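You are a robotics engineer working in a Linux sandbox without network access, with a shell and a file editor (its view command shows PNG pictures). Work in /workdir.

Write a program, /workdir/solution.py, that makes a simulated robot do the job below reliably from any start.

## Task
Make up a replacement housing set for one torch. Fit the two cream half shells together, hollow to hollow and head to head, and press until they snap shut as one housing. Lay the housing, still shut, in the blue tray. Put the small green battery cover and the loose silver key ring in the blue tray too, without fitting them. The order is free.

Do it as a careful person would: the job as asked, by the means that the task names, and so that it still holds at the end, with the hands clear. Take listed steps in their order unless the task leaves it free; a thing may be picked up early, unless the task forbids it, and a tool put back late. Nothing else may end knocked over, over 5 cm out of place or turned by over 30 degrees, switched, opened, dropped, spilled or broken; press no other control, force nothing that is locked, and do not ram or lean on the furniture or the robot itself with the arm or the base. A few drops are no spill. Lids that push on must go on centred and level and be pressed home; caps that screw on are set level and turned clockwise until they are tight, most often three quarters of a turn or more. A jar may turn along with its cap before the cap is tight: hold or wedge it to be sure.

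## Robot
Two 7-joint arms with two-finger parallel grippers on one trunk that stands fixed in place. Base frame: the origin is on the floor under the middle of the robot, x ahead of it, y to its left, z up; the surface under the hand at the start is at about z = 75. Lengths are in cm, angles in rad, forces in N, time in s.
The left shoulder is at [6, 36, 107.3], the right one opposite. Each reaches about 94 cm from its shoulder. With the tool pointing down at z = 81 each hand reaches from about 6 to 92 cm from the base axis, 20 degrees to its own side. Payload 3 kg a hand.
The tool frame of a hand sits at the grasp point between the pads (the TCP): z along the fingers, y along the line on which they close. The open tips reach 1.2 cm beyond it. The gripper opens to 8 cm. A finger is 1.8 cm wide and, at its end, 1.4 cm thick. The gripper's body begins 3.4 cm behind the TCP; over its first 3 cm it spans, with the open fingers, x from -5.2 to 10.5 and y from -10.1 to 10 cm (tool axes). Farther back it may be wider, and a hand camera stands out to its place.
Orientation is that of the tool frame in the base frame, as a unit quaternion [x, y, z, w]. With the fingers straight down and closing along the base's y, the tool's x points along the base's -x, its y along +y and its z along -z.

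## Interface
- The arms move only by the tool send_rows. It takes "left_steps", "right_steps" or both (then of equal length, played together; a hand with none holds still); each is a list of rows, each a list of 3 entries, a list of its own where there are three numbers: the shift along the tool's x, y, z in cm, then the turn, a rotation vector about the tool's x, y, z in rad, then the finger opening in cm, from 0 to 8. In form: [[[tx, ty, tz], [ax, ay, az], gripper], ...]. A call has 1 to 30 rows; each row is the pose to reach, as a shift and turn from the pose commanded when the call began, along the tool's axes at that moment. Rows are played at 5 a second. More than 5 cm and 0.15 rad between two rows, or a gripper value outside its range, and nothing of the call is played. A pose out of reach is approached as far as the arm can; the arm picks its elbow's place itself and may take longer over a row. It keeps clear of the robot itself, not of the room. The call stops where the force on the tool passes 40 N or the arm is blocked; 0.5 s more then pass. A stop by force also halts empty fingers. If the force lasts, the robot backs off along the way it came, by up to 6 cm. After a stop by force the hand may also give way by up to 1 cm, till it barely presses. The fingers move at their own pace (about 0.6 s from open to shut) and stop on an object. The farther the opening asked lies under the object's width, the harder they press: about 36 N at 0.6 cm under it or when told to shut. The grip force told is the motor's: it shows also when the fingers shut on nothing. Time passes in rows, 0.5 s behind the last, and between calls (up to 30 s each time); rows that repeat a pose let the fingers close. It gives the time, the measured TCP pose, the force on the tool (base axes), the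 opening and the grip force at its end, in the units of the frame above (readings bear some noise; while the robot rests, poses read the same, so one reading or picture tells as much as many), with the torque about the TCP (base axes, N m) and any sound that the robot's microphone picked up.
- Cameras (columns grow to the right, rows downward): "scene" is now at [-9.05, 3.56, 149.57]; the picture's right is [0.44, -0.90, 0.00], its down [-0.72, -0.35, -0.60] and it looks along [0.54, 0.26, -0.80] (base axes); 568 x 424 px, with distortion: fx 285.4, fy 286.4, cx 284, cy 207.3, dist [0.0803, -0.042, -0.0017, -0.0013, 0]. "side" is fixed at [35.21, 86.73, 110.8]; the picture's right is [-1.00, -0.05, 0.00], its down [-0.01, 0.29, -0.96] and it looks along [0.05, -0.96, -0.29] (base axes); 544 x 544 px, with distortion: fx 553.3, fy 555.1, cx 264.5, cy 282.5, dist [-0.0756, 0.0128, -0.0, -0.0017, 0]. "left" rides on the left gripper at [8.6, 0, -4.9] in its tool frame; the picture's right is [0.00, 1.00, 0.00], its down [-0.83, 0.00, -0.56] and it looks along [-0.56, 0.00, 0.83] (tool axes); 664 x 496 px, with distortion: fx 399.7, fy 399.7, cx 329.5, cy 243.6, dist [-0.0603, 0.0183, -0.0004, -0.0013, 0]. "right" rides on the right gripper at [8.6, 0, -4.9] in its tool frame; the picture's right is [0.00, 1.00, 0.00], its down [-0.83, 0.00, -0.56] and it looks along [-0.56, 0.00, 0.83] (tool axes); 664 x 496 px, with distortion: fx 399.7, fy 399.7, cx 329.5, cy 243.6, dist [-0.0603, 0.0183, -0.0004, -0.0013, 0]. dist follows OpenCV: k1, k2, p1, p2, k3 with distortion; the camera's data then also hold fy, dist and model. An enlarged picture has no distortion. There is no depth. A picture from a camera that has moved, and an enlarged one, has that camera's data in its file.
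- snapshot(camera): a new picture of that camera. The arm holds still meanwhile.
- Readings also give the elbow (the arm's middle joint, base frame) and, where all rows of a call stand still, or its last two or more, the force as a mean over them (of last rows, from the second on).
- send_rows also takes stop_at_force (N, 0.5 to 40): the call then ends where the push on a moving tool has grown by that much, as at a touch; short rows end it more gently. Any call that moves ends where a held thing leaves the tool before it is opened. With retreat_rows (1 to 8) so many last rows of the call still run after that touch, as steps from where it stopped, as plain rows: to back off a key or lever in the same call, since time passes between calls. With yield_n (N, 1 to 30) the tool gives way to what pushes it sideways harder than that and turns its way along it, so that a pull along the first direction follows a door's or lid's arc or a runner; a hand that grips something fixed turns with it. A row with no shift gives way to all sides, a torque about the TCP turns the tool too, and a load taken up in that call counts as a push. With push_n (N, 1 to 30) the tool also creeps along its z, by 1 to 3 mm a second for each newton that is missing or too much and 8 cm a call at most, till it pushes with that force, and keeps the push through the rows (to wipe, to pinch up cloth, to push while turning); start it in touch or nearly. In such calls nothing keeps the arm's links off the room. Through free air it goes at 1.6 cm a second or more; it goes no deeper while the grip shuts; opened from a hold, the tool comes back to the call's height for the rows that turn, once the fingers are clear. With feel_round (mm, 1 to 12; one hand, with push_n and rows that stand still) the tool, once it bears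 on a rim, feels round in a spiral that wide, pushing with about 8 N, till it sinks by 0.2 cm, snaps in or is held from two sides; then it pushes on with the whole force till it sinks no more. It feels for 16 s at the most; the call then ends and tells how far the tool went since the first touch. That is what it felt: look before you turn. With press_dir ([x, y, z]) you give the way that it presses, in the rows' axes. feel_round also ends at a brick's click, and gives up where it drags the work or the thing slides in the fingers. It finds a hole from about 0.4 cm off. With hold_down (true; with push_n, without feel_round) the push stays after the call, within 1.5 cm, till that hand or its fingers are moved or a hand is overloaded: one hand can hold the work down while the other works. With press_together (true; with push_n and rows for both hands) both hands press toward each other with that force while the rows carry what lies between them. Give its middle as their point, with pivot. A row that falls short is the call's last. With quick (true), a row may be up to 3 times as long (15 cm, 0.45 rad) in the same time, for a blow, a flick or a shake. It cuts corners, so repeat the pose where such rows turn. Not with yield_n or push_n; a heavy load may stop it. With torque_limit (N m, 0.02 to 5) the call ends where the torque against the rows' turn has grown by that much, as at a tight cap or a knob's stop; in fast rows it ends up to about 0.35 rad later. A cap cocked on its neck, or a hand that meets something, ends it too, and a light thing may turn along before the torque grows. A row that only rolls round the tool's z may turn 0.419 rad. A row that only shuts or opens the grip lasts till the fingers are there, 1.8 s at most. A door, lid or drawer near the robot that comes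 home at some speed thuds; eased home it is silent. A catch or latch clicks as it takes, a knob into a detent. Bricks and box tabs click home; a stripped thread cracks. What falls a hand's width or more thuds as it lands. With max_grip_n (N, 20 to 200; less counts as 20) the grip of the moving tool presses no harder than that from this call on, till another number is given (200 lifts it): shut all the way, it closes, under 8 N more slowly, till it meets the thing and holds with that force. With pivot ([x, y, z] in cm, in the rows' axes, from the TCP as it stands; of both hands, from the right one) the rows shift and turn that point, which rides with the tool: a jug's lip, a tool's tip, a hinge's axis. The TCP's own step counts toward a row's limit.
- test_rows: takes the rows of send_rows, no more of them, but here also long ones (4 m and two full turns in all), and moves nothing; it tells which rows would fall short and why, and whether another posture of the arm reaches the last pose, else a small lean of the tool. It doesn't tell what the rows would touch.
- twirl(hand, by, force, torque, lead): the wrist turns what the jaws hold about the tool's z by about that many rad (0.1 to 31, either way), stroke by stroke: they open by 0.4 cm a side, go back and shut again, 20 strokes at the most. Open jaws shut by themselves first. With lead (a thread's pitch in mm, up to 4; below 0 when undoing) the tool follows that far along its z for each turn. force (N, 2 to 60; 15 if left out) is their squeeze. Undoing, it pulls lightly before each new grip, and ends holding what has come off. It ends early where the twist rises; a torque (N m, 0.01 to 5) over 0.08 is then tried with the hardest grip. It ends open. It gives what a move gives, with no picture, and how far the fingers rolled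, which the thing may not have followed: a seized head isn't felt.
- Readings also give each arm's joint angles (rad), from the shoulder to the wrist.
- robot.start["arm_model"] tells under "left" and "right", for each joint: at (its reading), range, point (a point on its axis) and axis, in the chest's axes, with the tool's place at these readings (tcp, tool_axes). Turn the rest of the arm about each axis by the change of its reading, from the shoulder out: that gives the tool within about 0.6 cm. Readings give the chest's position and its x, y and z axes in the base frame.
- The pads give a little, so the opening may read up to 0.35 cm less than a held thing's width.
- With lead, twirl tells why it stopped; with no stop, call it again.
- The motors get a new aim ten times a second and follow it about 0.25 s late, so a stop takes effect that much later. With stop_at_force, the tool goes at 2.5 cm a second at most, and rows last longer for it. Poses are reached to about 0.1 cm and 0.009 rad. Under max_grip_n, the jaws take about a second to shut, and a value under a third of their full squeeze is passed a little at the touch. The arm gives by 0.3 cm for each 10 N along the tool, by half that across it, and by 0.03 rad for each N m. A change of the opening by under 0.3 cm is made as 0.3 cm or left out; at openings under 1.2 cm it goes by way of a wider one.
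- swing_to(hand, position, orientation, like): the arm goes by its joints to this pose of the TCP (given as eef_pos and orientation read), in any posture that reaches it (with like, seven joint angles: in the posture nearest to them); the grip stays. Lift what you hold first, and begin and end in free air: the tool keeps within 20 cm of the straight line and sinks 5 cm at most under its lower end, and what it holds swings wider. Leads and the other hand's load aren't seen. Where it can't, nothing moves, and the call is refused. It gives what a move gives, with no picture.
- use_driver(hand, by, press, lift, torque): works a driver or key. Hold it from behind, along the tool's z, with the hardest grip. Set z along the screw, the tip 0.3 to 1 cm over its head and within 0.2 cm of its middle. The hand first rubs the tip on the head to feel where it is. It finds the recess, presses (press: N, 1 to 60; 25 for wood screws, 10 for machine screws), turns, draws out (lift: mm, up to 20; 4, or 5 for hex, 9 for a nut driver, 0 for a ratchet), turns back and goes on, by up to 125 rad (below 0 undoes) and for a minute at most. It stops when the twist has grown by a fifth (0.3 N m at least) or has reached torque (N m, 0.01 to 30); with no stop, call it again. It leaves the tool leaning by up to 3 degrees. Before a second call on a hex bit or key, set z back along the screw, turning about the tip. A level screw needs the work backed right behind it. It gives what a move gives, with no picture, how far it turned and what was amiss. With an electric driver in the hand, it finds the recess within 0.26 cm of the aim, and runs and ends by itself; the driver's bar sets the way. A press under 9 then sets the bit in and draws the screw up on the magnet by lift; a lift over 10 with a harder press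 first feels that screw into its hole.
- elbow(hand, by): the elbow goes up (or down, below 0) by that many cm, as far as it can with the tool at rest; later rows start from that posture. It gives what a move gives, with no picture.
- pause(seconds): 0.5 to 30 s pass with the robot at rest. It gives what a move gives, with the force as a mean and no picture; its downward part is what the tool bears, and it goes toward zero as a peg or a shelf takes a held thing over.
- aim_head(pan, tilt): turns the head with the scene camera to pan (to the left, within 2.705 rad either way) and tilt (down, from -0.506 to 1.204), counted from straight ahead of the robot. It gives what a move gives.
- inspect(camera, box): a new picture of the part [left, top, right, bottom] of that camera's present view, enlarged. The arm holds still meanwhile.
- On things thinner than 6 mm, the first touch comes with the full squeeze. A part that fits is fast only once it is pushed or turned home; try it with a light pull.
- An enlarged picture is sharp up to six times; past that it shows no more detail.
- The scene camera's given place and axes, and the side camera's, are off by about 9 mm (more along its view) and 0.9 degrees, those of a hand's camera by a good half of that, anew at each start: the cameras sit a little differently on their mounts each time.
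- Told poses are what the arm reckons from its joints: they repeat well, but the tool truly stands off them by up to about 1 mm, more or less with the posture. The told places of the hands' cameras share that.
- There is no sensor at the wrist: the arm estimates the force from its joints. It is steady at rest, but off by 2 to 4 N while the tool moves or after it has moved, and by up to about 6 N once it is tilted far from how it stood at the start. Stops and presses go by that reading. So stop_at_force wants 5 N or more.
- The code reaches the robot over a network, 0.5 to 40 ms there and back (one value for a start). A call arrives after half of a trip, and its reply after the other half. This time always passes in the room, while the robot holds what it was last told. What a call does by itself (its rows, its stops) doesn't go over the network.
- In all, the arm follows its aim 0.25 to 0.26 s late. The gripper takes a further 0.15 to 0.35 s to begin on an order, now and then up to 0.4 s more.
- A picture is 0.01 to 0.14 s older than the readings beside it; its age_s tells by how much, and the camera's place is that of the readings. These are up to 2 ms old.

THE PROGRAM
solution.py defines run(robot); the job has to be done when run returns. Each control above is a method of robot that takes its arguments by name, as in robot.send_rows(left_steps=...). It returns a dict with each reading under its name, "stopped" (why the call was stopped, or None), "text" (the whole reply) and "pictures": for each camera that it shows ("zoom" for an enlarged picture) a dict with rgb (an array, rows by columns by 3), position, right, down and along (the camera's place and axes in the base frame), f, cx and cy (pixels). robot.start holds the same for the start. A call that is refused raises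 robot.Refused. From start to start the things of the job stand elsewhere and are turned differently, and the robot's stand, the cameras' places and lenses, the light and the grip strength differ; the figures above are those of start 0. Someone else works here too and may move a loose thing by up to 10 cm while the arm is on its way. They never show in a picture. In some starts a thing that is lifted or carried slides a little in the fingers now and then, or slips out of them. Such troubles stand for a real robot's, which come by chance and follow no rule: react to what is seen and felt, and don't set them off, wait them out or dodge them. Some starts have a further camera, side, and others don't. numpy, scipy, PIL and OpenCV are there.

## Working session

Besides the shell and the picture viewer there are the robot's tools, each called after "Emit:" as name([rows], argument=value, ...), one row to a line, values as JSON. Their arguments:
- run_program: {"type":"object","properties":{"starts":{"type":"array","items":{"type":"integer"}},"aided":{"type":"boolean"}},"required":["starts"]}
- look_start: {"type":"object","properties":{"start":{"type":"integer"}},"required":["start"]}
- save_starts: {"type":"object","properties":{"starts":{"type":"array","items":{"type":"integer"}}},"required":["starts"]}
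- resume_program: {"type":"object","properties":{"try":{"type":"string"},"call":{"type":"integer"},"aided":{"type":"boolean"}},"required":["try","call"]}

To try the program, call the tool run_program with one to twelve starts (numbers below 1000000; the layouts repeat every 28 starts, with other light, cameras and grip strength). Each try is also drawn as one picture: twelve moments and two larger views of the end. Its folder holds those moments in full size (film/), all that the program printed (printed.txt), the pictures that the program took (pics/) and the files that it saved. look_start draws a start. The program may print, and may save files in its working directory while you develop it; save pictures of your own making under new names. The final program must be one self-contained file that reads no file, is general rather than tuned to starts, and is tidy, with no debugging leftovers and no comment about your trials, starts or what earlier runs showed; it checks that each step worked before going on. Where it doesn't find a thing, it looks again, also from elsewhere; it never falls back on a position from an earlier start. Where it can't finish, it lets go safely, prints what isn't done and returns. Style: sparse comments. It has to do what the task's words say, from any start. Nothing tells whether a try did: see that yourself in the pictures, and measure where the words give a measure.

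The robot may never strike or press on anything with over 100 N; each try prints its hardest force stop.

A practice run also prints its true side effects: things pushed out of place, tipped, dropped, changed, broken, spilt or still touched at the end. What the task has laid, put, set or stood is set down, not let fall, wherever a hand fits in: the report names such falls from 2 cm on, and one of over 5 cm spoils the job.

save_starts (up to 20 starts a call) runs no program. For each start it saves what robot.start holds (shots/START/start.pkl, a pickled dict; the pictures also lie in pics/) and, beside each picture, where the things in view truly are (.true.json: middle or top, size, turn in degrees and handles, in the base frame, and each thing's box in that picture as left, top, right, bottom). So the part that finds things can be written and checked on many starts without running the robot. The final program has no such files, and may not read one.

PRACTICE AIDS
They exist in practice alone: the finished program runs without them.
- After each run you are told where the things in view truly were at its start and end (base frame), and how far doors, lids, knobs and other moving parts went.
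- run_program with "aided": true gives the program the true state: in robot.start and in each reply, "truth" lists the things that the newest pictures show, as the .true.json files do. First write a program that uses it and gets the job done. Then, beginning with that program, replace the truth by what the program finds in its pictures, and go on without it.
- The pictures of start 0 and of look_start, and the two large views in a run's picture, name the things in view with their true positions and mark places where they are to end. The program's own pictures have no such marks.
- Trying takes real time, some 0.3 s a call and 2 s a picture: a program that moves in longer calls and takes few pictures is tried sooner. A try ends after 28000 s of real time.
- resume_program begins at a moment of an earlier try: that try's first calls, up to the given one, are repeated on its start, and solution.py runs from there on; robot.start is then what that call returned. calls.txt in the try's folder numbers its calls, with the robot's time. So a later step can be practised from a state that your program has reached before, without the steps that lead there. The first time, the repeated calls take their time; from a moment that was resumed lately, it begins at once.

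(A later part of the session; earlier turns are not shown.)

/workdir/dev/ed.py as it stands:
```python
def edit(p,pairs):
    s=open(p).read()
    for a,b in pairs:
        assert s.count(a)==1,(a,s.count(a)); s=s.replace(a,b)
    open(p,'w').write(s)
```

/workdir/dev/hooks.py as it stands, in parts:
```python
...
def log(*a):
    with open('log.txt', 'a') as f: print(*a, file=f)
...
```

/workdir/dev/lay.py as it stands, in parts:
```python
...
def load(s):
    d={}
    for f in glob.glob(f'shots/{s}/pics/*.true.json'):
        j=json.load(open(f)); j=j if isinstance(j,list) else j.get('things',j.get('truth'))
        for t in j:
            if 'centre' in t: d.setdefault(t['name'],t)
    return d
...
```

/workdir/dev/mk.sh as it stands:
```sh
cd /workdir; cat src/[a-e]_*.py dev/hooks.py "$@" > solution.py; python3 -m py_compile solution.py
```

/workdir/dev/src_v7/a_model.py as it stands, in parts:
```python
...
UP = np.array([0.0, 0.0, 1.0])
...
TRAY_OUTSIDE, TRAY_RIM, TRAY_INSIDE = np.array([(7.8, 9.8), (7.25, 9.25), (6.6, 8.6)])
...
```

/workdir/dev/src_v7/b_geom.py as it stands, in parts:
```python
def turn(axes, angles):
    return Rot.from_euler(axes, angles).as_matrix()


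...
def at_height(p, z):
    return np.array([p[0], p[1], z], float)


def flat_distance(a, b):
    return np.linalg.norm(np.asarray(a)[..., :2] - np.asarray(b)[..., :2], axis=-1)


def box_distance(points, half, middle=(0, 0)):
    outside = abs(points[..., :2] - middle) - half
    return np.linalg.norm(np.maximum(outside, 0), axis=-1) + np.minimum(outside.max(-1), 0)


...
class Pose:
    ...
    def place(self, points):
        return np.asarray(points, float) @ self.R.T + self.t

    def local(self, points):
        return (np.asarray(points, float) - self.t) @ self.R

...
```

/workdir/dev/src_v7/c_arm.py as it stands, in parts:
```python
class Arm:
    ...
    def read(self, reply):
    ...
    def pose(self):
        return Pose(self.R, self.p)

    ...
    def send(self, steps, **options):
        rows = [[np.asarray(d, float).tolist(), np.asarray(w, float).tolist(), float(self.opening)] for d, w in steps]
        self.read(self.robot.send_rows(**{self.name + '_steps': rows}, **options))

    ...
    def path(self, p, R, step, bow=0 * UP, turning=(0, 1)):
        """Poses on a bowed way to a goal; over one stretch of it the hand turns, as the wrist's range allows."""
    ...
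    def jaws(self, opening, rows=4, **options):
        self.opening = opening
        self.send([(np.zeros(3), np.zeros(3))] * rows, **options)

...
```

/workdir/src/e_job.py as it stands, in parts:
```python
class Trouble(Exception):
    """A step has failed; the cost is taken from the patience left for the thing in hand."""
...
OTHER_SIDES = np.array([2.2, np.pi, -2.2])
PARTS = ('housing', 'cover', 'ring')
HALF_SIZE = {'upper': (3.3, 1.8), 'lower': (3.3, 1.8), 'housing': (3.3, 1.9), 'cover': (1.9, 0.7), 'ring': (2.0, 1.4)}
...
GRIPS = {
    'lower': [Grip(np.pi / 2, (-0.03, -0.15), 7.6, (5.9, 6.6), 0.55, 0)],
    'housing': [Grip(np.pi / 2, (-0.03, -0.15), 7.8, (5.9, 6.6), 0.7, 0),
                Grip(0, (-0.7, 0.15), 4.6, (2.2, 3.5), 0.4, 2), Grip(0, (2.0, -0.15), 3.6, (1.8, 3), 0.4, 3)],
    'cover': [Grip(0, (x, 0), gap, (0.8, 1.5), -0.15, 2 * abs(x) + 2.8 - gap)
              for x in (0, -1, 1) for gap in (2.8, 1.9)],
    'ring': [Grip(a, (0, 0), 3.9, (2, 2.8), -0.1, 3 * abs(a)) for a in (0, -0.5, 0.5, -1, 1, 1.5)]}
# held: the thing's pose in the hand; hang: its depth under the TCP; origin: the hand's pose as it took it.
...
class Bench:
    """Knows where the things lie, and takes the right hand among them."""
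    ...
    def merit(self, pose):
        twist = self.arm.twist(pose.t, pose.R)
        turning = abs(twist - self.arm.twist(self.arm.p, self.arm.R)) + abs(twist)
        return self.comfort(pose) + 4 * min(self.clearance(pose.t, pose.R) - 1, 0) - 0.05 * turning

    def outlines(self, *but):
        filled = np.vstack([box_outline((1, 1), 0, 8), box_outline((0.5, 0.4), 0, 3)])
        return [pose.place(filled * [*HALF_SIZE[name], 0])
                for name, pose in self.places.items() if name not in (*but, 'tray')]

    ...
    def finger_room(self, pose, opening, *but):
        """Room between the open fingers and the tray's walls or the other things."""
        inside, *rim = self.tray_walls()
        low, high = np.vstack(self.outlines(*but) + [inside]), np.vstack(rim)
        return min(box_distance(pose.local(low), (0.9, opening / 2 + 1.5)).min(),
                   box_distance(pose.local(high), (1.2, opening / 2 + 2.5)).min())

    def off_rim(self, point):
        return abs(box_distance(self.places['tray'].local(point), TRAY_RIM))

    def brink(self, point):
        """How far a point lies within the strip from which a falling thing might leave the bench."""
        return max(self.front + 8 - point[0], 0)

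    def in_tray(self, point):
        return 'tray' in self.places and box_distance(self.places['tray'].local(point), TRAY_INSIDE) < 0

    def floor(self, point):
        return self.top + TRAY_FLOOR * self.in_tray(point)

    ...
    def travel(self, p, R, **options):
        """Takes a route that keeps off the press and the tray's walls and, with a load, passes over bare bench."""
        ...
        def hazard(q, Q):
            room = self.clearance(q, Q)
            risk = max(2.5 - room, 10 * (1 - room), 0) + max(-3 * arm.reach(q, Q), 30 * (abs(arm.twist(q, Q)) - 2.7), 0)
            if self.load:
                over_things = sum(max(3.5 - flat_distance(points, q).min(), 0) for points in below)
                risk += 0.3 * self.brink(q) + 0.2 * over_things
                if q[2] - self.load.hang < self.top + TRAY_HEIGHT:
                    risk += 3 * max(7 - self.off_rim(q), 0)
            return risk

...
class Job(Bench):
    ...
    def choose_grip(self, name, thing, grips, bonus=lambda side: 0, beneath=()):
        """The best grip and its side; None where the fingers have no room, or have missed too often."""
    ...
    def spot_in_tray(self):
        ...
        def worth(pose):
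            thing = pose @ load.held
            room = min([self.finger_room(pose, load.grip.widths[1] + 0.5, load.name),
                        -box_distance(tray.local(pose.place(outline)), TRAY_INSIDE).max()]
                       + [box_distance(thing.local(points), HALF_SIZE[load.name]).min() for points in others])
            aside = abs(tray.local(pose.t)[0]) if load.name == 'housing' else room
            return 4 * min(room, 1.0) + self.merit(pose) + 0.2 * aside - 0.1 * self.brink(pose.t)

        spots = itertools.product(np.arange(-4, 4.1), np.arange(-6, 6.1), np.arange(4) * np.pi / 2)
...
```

View /workdir/runs/074_start294/film.png

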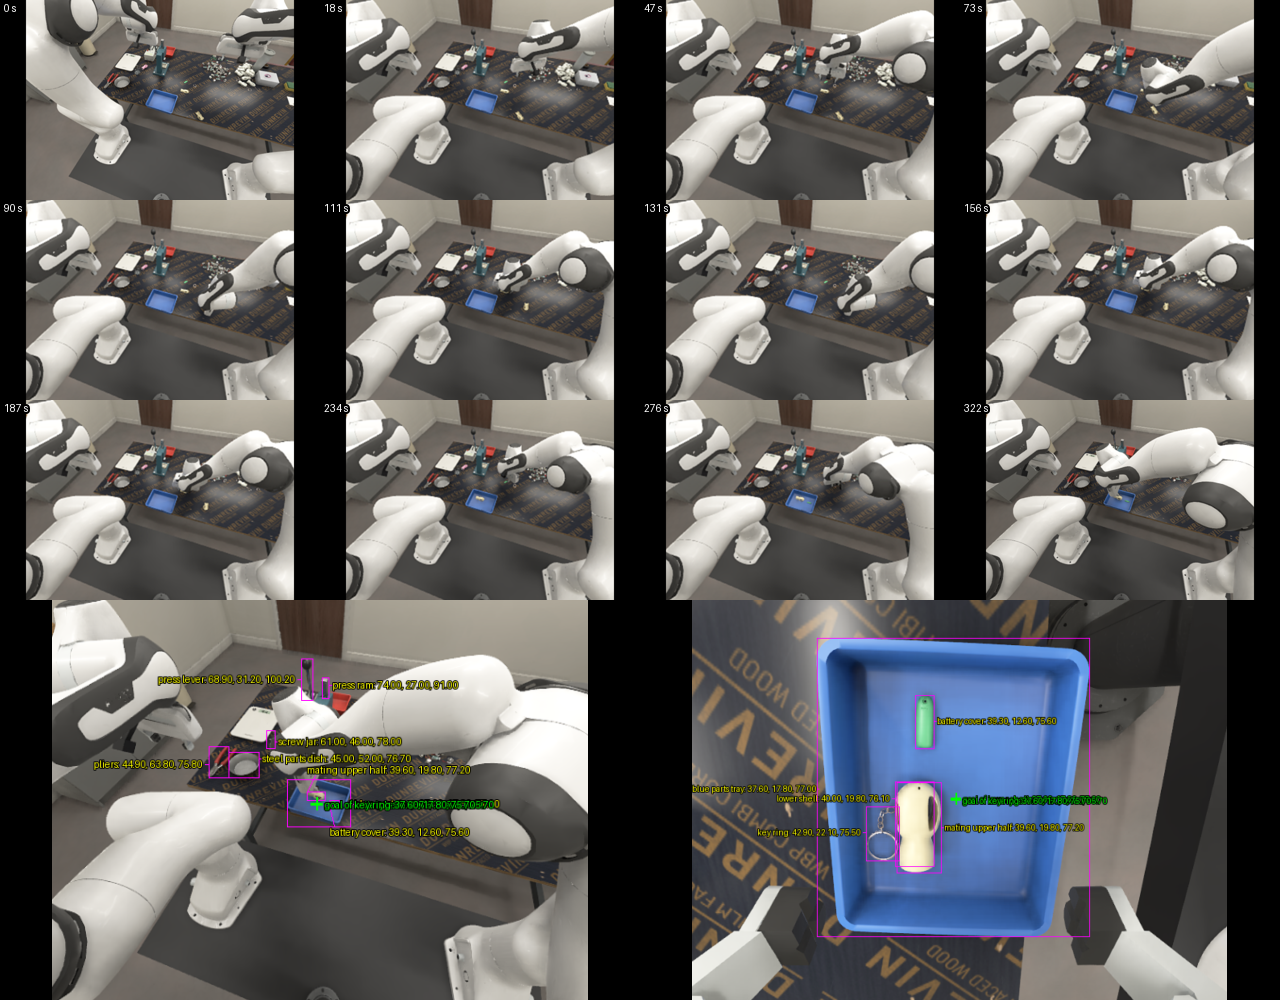

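```bash
cd /workdir && cat dev/t40.py; grep -l "TROUBLE" runs/0[4-7]*/log.txt | wc -l; python3 - <<'E'
import glob,re
n=0
for f in sorted(glob.glob('/workdir/runs/0[4-7]*/log.txt')):
    L=open(f).read().splitlines(); cur=None; tray=None
    for i,l in enumerate(L):
        if l.startswith('pick '): cur=l.split()[1]; n+=cur=='ring'
        if l.startswith('TROUBLE') and 'left the tool' in l and cur=='ring':
            print(f[14:-8], l[-28:], '|', ' / '.join(x[:46] for x in L[i+1:i+5] if x.startswith(('pick','drag'))))
print(n)
E
```

```text
import sys, json, glob, time, numpy as np
from multiprocessing import Pool
src=sys.argv[1]
ns={}
exec(''.join(open(f).read() for f in sorted(glob.glob(src+'/[a-e]_*.py'))),ns)
ns['log']=lambda *a:None; ns['spy']=lambda *a:None; ns['eul']=lambda R:0
globals().update({k:v for k,v in ns.items() if not k.startswith('__')})
class Fake:
    class Refused(Exception): pass
    def __init__(s):
        s.p=np.array([42,-2,100.]); s.R=hand_down(2.4,0.3); s.poses=[]; s.tw=wrap(2.4-heading(s.p-SHOULDER['right'])-0.785); s.tws=[]
        s.start=dict(s.reply(),pictures={'right':{'rgb':np.full((9,9,3),50)}})
    def reply(s):
        return {'right_eef_pos':s.p,'right_orientation':Rot.from_matrix(s.R).as_quat(),'right_finger_gap':8,'right_force':[0,0,0],'right_joint angles':[0]*6+[-s.tw-0.785],'stopped':None,'text':''}
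    def send_rows(s,right_steps,**k):
        p0,R0=s.p,s.R
        assert len(right_steps)<=30
        for d,w,_ in right_steps:
            p,R=p0+R0@d,R0@Rot.from_rotvec(w).as_matrix()
            assert np.linalg.norm(p-s.p)<5 and angle_between(R,s.R)<0.15
            s.p,s.R=p,R; s.poses.append((p,R))
            s.tw+=wrap(heading(R[:,1])-np.pi/2-heading(p-SHOULDER['right'])-0.785-s.tw); s.tws.append(s.tw)
        return s.reply()
def one(a):
    k,seed=a; rng=np.random.default_rng(seed*100+k)
    T={}
    for f in glob.glob(f'shots/{k}/pics/*.true.json'):
        for t in json.load(open(f))['things']:
            if 'centre' in t: T[t['name']]=t
    P=lambda n,j=0:Pose(turn('z',np.radians(T[n]['yaw'])+j*rng.uniform(-3,3)),at_height(np.array(T[n]['centre'])+j*rng.uniform(-3,3,3),75))
    r=Fake(); job=Job(r); job.arm.look=lambda:None
    ram=np.array(T['press lever']['centre'])+[5.1,-4.2,0] if 'press lever' in T else np.array([74,22,0])
    job.press=box_outline((15,4.5),77,20)+[ram[0]+3,ram[1],0]
    j=seed>0
    job.places={'tray':P('blue parts tray',j),'housing':P('lower shell',j),'cover':P('battery cover',j),'ring':P('key ring',j)}
    tray=job.places['tray']
    while box_distance(tray.local(job.press),TRAY_OUTSIDE).min()<0.3: tray.t[0]-=0.5
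    arm=job.arm; ends=[]; t0=time.time()
    for name in PARTS:
        th=job.places[name]
        job.hover(th.t,heading(th.R[:,0])+np.array([0,np.pi]))
        c=job.choose_grip(name,th,GRIPS[name])
        if not c: continue
        g=job.grip_pose(th,*c); job.travel(g.t+7*UP,g.R); job.go(g.t)
        job.load=Load(name,c[0],arm.pose.inverse()@th,1.3,arm.pose)
        goal=job.spot_in_tray(); over=75+1.3+4.6; job.rise(over)
        job.travel(at_height(goal.t,over),goal.R,step=3,rest=3); ends.append(round(job.clearance(goal.t,goal.R),1))
        job.places[name]=goal@job.load.held; job.load=None
    yaws=AROUND
    for _ in range(2):
        job.hover(tray.t,yaws,24); yaws=yaws[abs(wrap(yaws-arm.yaw))>0.9]
    return k,seed,round(min(job.clearance(*q) for q in r.poses),1),ends,round(max(map(abs,r.tws)),2),round(min(arm.reach(*q) for q in r.poses),1),len(r.poses),round(time.time()-t0,1)
with Pool(8) as p: R=p.map(one,[(k,s) for k in range(28) for s in range(8)])
for x in sorted(R,key=lambda x:x[2])[:14]: print(x)
print('below 0:',sum(x[2]<0 for x in R),'below -1',sum(x[2]<-1 for x in R),'twist',sorted(x[4] for x in R)[-5:],'reach',sorted(x[5] for x in R)[:5],'rows',np.mean([x[6] for x in R]),'t',max(x[7] for x in R))
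42
042_start202 d one 93 [44.64  5.23 80.8 ] | pick ring [45.996  3.49  75.016] [130.   0.   
042_start206  one 119 [57.67  0.49 80.86] | pick ring [57.974 -1.167 74.991] [50.  0.  0.]
042_start208  one 118 [47.91 -3.53 80.84] | pick ring [48.083 -8.777 74.997] [120.   0.   
042_start208  one 135 [43.51  6.62 83.61] | drag ring [43.214  4.578 74.997] [ 1.913 -4.61
049_start219  one 114 [37.72 23.11 80.64] | drag ring [39.351 27.    74.979] [-0.  -2.4  0
049_start220 d one 99 [51.93  6.05 80.91] | pick ring [52.453  3.917 75.004] [160.   0.   
049_start221 ne 94 [ 59.07 -36.04  80.81] | pick ring [ 58.474 -35.421  74.98 ] [170.   0.
066_start208  one 256 [42.97 19.4  80.74] | pick ring [42.922 18.127 75.373] [90.  0.  0.]
066_start223  one 136 [55.07 10.24 80.89] | pick ring [54.82  10.079 74.994] [60.  0.  0.]
072_start118 e 112 [ 56.66 -11.28  80.83] | pick ring [ 59.783 -11.687  75.032] [150.   0.
072_start18  one 116 [41.65 15.24 82.38] | pick ring [43.19  11.711 74.962] [0. 0. 0.] 0 
072_start223 e 147 [ 53.85 -13.19  80.89] | pick ring [ 53.799 -15.165  75.021] [0. 0. 0.]
072_start260  one 147 [48.41  4.53 80.92] | pick ring [49.625  3.697 75.03 ] [10.  0.  0.]
073_start274 e 138 [ 50.04 -10.05  80.75] | pick ring [48.825 -9.452 74.963] [40.  0.  0.]
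073_start283 d one 88 [48.02 -2.71 81.78] | pick ring [50.9   -0.923 74.927] [60.  0.  0.]
073_start283  one 104 [47.15 12.92 81.92] | drag ring [43.892 14.856 74.927] [-0.918 -2.21
106
```

View /workdir/dev/m.png

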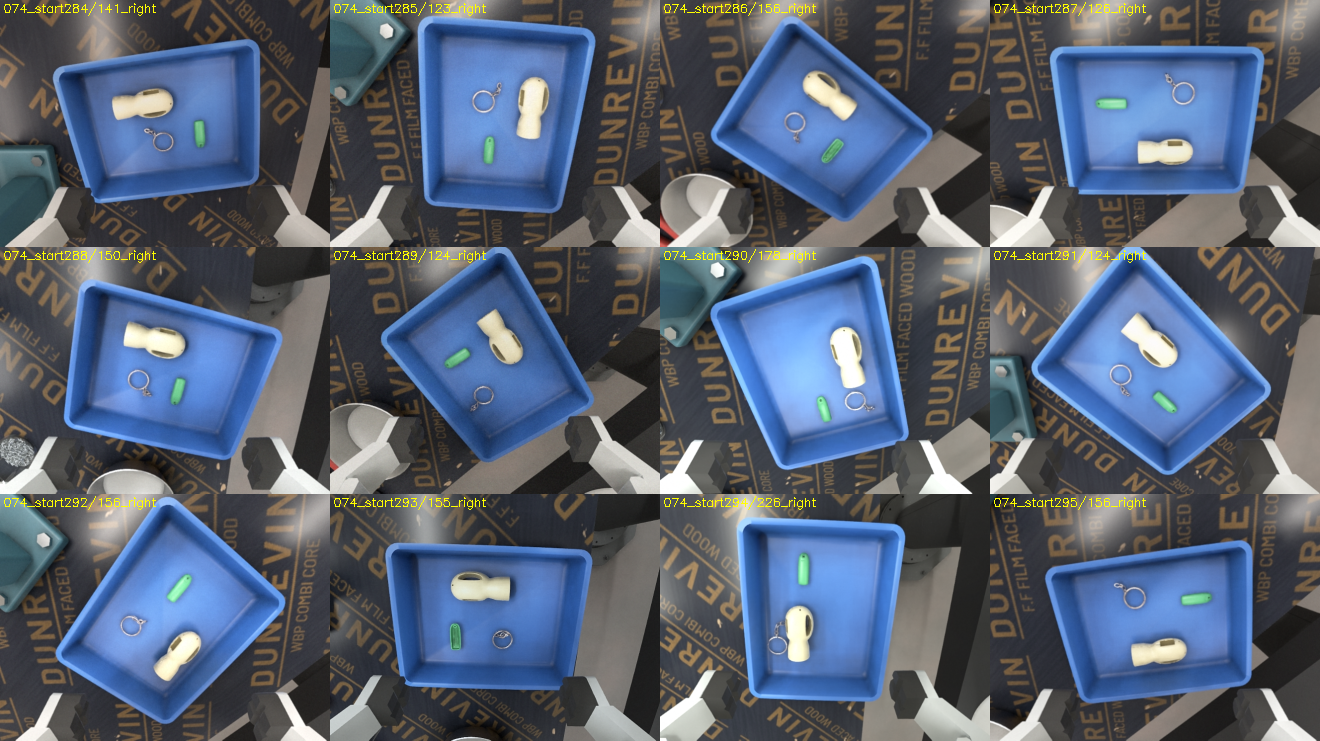

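```bash
cd /workdir && python3 - <<'E'
s=open('dev/t40.py').read()
s=s.replace("arm=job.arm; ends=[]; t0=time.time()","arm=job.arm; ends=[]; t0=time.time(); pk={}; rooms={}")
s=s.replace("""        job.travel(at_height(goal.t,over),goal.R,step=3,rest=3); ends""","""        n0=len(r.poses); rooms[name]=job.finger_room(goal,c[0].widths[1]+0.5,name)
        job.travel(at_height(goal.t,over),goal.R,step=1,rest=3)
        pts=[q for q,_ in r.poses[n0:] if job.in_tray(q) and job.off_rim(q)<4.2]
        ok=[]
        for q in pts:
            l=tray.local(q); l[:2]=np.clip(l[:2],1.3-TRAY_INSIDE,TRAY_INSIDE-1.3)
            if name=='ring':
                here=Pose(turn('z',rng.uniform(0,3.14)),at_height(tray.place(l),75)); ld=job.load
                free=all(flat_distance(o,here.t).min()>1.2 for o in job.outlines('ring'))
                ok.append(bool(free and job.choose_grip('ring',here,GRIPS['ring'])))
        pk[name]=np.mean(ok) if ok else np.nan; ends""")
s=s.replace("len(r.poses),round(time.time()-t0,1)","len(r.poses),round(time.time()-t0,1),pk.get('ring',np.nan),min(rooms.values())")
s=s.replace("[:14]: print(x)","[:5]: print(x)")
s+="\nprint('ring pickable',np.nanmean([x[8] for x in R]),'rooms',np.round(sorted(x[9] for x in R)[:8],2))\n"
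open('dev/t49.py','w').write(s)
E
time python3 dev/t49.py src
```

```text
(22, 4, np.float64(0.9), [np.float64(3.5), np.float64(5.7), np.float64(0.9)], np.float64(2.18), np.float64(1.0), 277, 4.7, np.float64(0.0), np.float64(1.1000000000000014))
(21, 0, np.float64(1.0), [np.float64(4.3), np.float64(3.8), np.float64(1.0)], np.float64(1.72), np.float64(10.3), 234, 4.7, np.float64(0.0), np.float64(1.0999999999999996))
(22, 5, np.float64(1.2), [np.float64(3.3), np.float64(8.0), np.float64(1.2)], np.float64(2.16), np.float64(-1.5), 274, 3.7, np.float64(0.0), np.float64(0.10000000000000053))
(27, 0, np.float64(1.4), [np.float64(6.0), np.float64(3.3), np.float64(1.4)], np.float64(1.6), np.float64(1.2), 289, 2.7, np.float64(0.25), np.float64(0.7499999999999991))
(27, 3, np.float64(1.4), [np.float64(6.0), np.float64(5.4), np.float64(1.4)], np.float64(2.18), np.float64(2.1), 283, 5.2, np.float64(0.0), np.float64(1.1500000000000044))
below 0: 0 below -1 0 twist [np.float64(2.36), np.float64(2.36), np.float64(2.37), np.float64(2.38), np.float64(2.38)] reach [np.float64(-3.3), np.float64(-2.2), np.float64(-2.0), np.float64(-1.5), np.float64(-1.5)] rows 235.15625 t 5.3
ring pickable 0.3600867786647603 rooms [-0.86  0.1   0.1   0.1   0.1   0.26  0.26  0.4 ]
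real	1m58.754s
user	3m53.045s
sys	0m0.205s
```

```bash
cd /workdir && python3 - <<'E'
from dev.ed import edit
edit('src/e_job.py',[
("PARTS = ('housing', 'cover', 'ring')","PARTS = ('housing', 'ring', 'cover')"),
("""    def floor(self, point):
""","""    def cramped(self, points):
        \"\"\"How much room the fingers would lack beside a ring that fell into the tray at these points.\"\"\"
        tray = self.places['tray']
        corners = tray.place([(*(TRAY_INSIDE * side), 0) for side in itertools.product((-1, 1), repeat=2)])
        room = flat_distance(points[..., None, :], np.vstack(self.outlines('ring') + [corners])).min(-1)
        return np.maximum(4.8 - room, 0) * (box_distance(tray.local(points), TRAY_OUTSIDE) < 0)

    def floor(self, point):
"""),
("""                risk += 0.3 * self.brink(q) + 0.2 * over_things
""","""                risk += 0.3 * self.brink(q) + 0.2 * over_things + (self.cramped(q) if self.load.name == 'ring' else 0)
"""),
("""            aside = abs(tray.local(pose.t)[0]) if load.name == 'housing' else room
            return 4 * min(room, 1.0) + self.merit(pose) + 0.2 * aside - 0.1 * self.brink(pose.t)
""","""            if load.name == 'housing':
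                lane = 0.25 * flat_distance(pose.t, self.places.get('ring', load.origin).t)
            elif load.name == 'ring':
                lane = 0.2 * room - 0.15 * self.cramped(np.linspace(self.arm.p, pose.t, 30)).sum()
            else:
                lane = 0.2 * room
            return 4 * min(room, 1.0) + self.merit(pose) + lane - 0.1 * self.brink(pose.t)
"""),
])
E
time python3 dev/t49.py src
```

```text
(27, 4, np.float64(0.9), [np.float64(3.0), np.float64(3.0), np.float64(0.9)], np.float64(2.19), np.float64(0.3), 279, 5.3, np.float64(0.6666666666666666), np.float64(0.09999999999999609))
(22, 5, np.float64(1.6), [np.float64(4.7), np.float64(1.6), np.float64(8.9)], np.float64(2.18), np.float64(-1.5), 248, 4.9, np.float64(0.0), np.float64(-0.25))
(27, 5, np.float64(1.7), [np.float64(3.9), np.float64(1.7), np.float64(7.4)], np.float64(1.58), np.float64(2.9), 264, 5.3, np.float64(0.6666666666666666), np.float64(0.5000000000000031))
(9, 2, np.float64(1.8), [np.float64(13.2), np.float64(11.2), np.float64(7.0)], np.float64(2.06), np.float64(2.4), 238, 4.5, np.float64(0.6666666666666666), np.float64(1.3499999999999956))
(11, 4, np.float64(1.8), [np.float64(3.8), np.float64(3.3), np.float64(1.8)], np.float64(2.33), np.float64(3.3), 244, 4.8, np.float64(1.0), np.float64(1.077755190198588))
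below 0: 0 below -1 0 twist [np.float64(2.36), np.float64(2.36), np.float64(2.37), np.float64(2.4), np.float64(2.4)] reach [np.float64(-3.3), np.float64(-2.2), np.float64(-2.0), np.float64(-1.5), np.float64(-1.1)] rows 231.70089285714286 t 5.6
ring pickable 0.7054012345679013 rooms [-0.25 -0.25  0.1   0.49  0.49  0.49  0.49  0.5 ]
real	2m6.727s
user	4m9.929s
sys	0m0.195s
```

```bash
cd /workdir && python3 - <<'E'
from dev.ed import edit
edit('src/e_job.py',[
("for a in (0, -0.5, 0.5, -1, 1, 1.5)]}","for a in np.arange(-6, 7) / 4]}"),
])
E
time python3 dev/t49.py src
```

```text
(27, 4, np.float64(0.9), [np.float64(3.0), np.float64(3.0), np.float64(0.9)], np.float64(2.19), np.float64(0.3), 279, 5.1, np.float64(0.6666666666666666), np.float64(0.09999999999999609))
(22, 5, np.float64(1.6), [np.float64(4.7), np.float64(1.6), np.float64(8.9)], np.float64(2.18), np.float64(-1.5), 248, 5.0, np.float64(0.0), np.float64(-0.25))
(27, 5, np.float64(1.7), [np.float64(3.9), np.float64(1.7), np.float64(7.4)], np.float64(1.58), np.float64(2.9), 264, 5.1, np.float64(1.0), np.float64(0.5000000000000031))
(9, 2, np.float64(1.8), [np.float64(13.2), np.float64(11.2), np.float64(7.0)], np.float64(2.06), np.float64(2.4), 238, 4.5, np.float64(1.0), np.float64(1.3499999999999956))
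(11, 4, np.float64(1.8), [np.float64(3.8), np.float64(3.3), np.float64(1.8)], np.float64(2.33), np.float64(3.3), 244, 5.0, np.float64(1.0), np.float64(1.077755190198588))
below 0: 0 below -1 0 twist [np.float64(2.36), np.float64(2.36), np.float64(2.37), np.float64(2.4), np.float64(2.4)] reach [np.float64(-3.3), np.float64(-2.2), np.float64(-2.0), np.float64(-1.5), np.float64(-1.1)] rows 231.64285714285714 t 5.6
ring pickable 0.8913580246913578 rooms [-0.25 -0.25  0.1   0.49  0.49  0.49  0.49  0.5 ]
real	2m5.472s
user	4m7.365s
sys	0m0.149s
```

```bash
cd /workdir && cat > dev/x_drop.py <<'E'

_travel = Bench.travel
def travel_drop(self, p, R, **options):
    if self.load and self.load.name == 'ring' and 'hop' in options and not getattr(self, 'forced', False):
        self.forced = True
        arm, path0 = self.arm, Arm.path
        def go(p, R, route, **o):
            full = arm.path(p, R, 0.5, *route)
            k = next(i for i, (q, Q) in enumerate(full) if box_distance(self.places['tray'].local(q), TRAY_RIM) < -1.6)
            pts = full[:k + 1][::-1][::2][::-1]
            for i in range(0, len(pts), 15):
                arm.send([(arm.R.T @ (q + o['hop'](q) * UP - arm.p), Rot.from_matrix(arm.R.T @ Q).as_rotvec()) for q, Q in pts[i:i + 15]], quick=True)
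                if arm.stopped: break
            log('FORCED', self.places['tray'].local(arm.p), arm.stopped)
            if not arm.stopped:
                arm.jaws(3.5, 4); arm.jaws(0, 6)
            raise Trouble('forced drop', 1)
        self.go = go
        try: _travel(self, p, R, **options)
        finally: del self.go
    else:
        _travel(self, p, R, **options)
Bench.travel = travel_drop
E
sh dev/mk.sh dev/x_drop.py && echo ok
```

```text
ok
```

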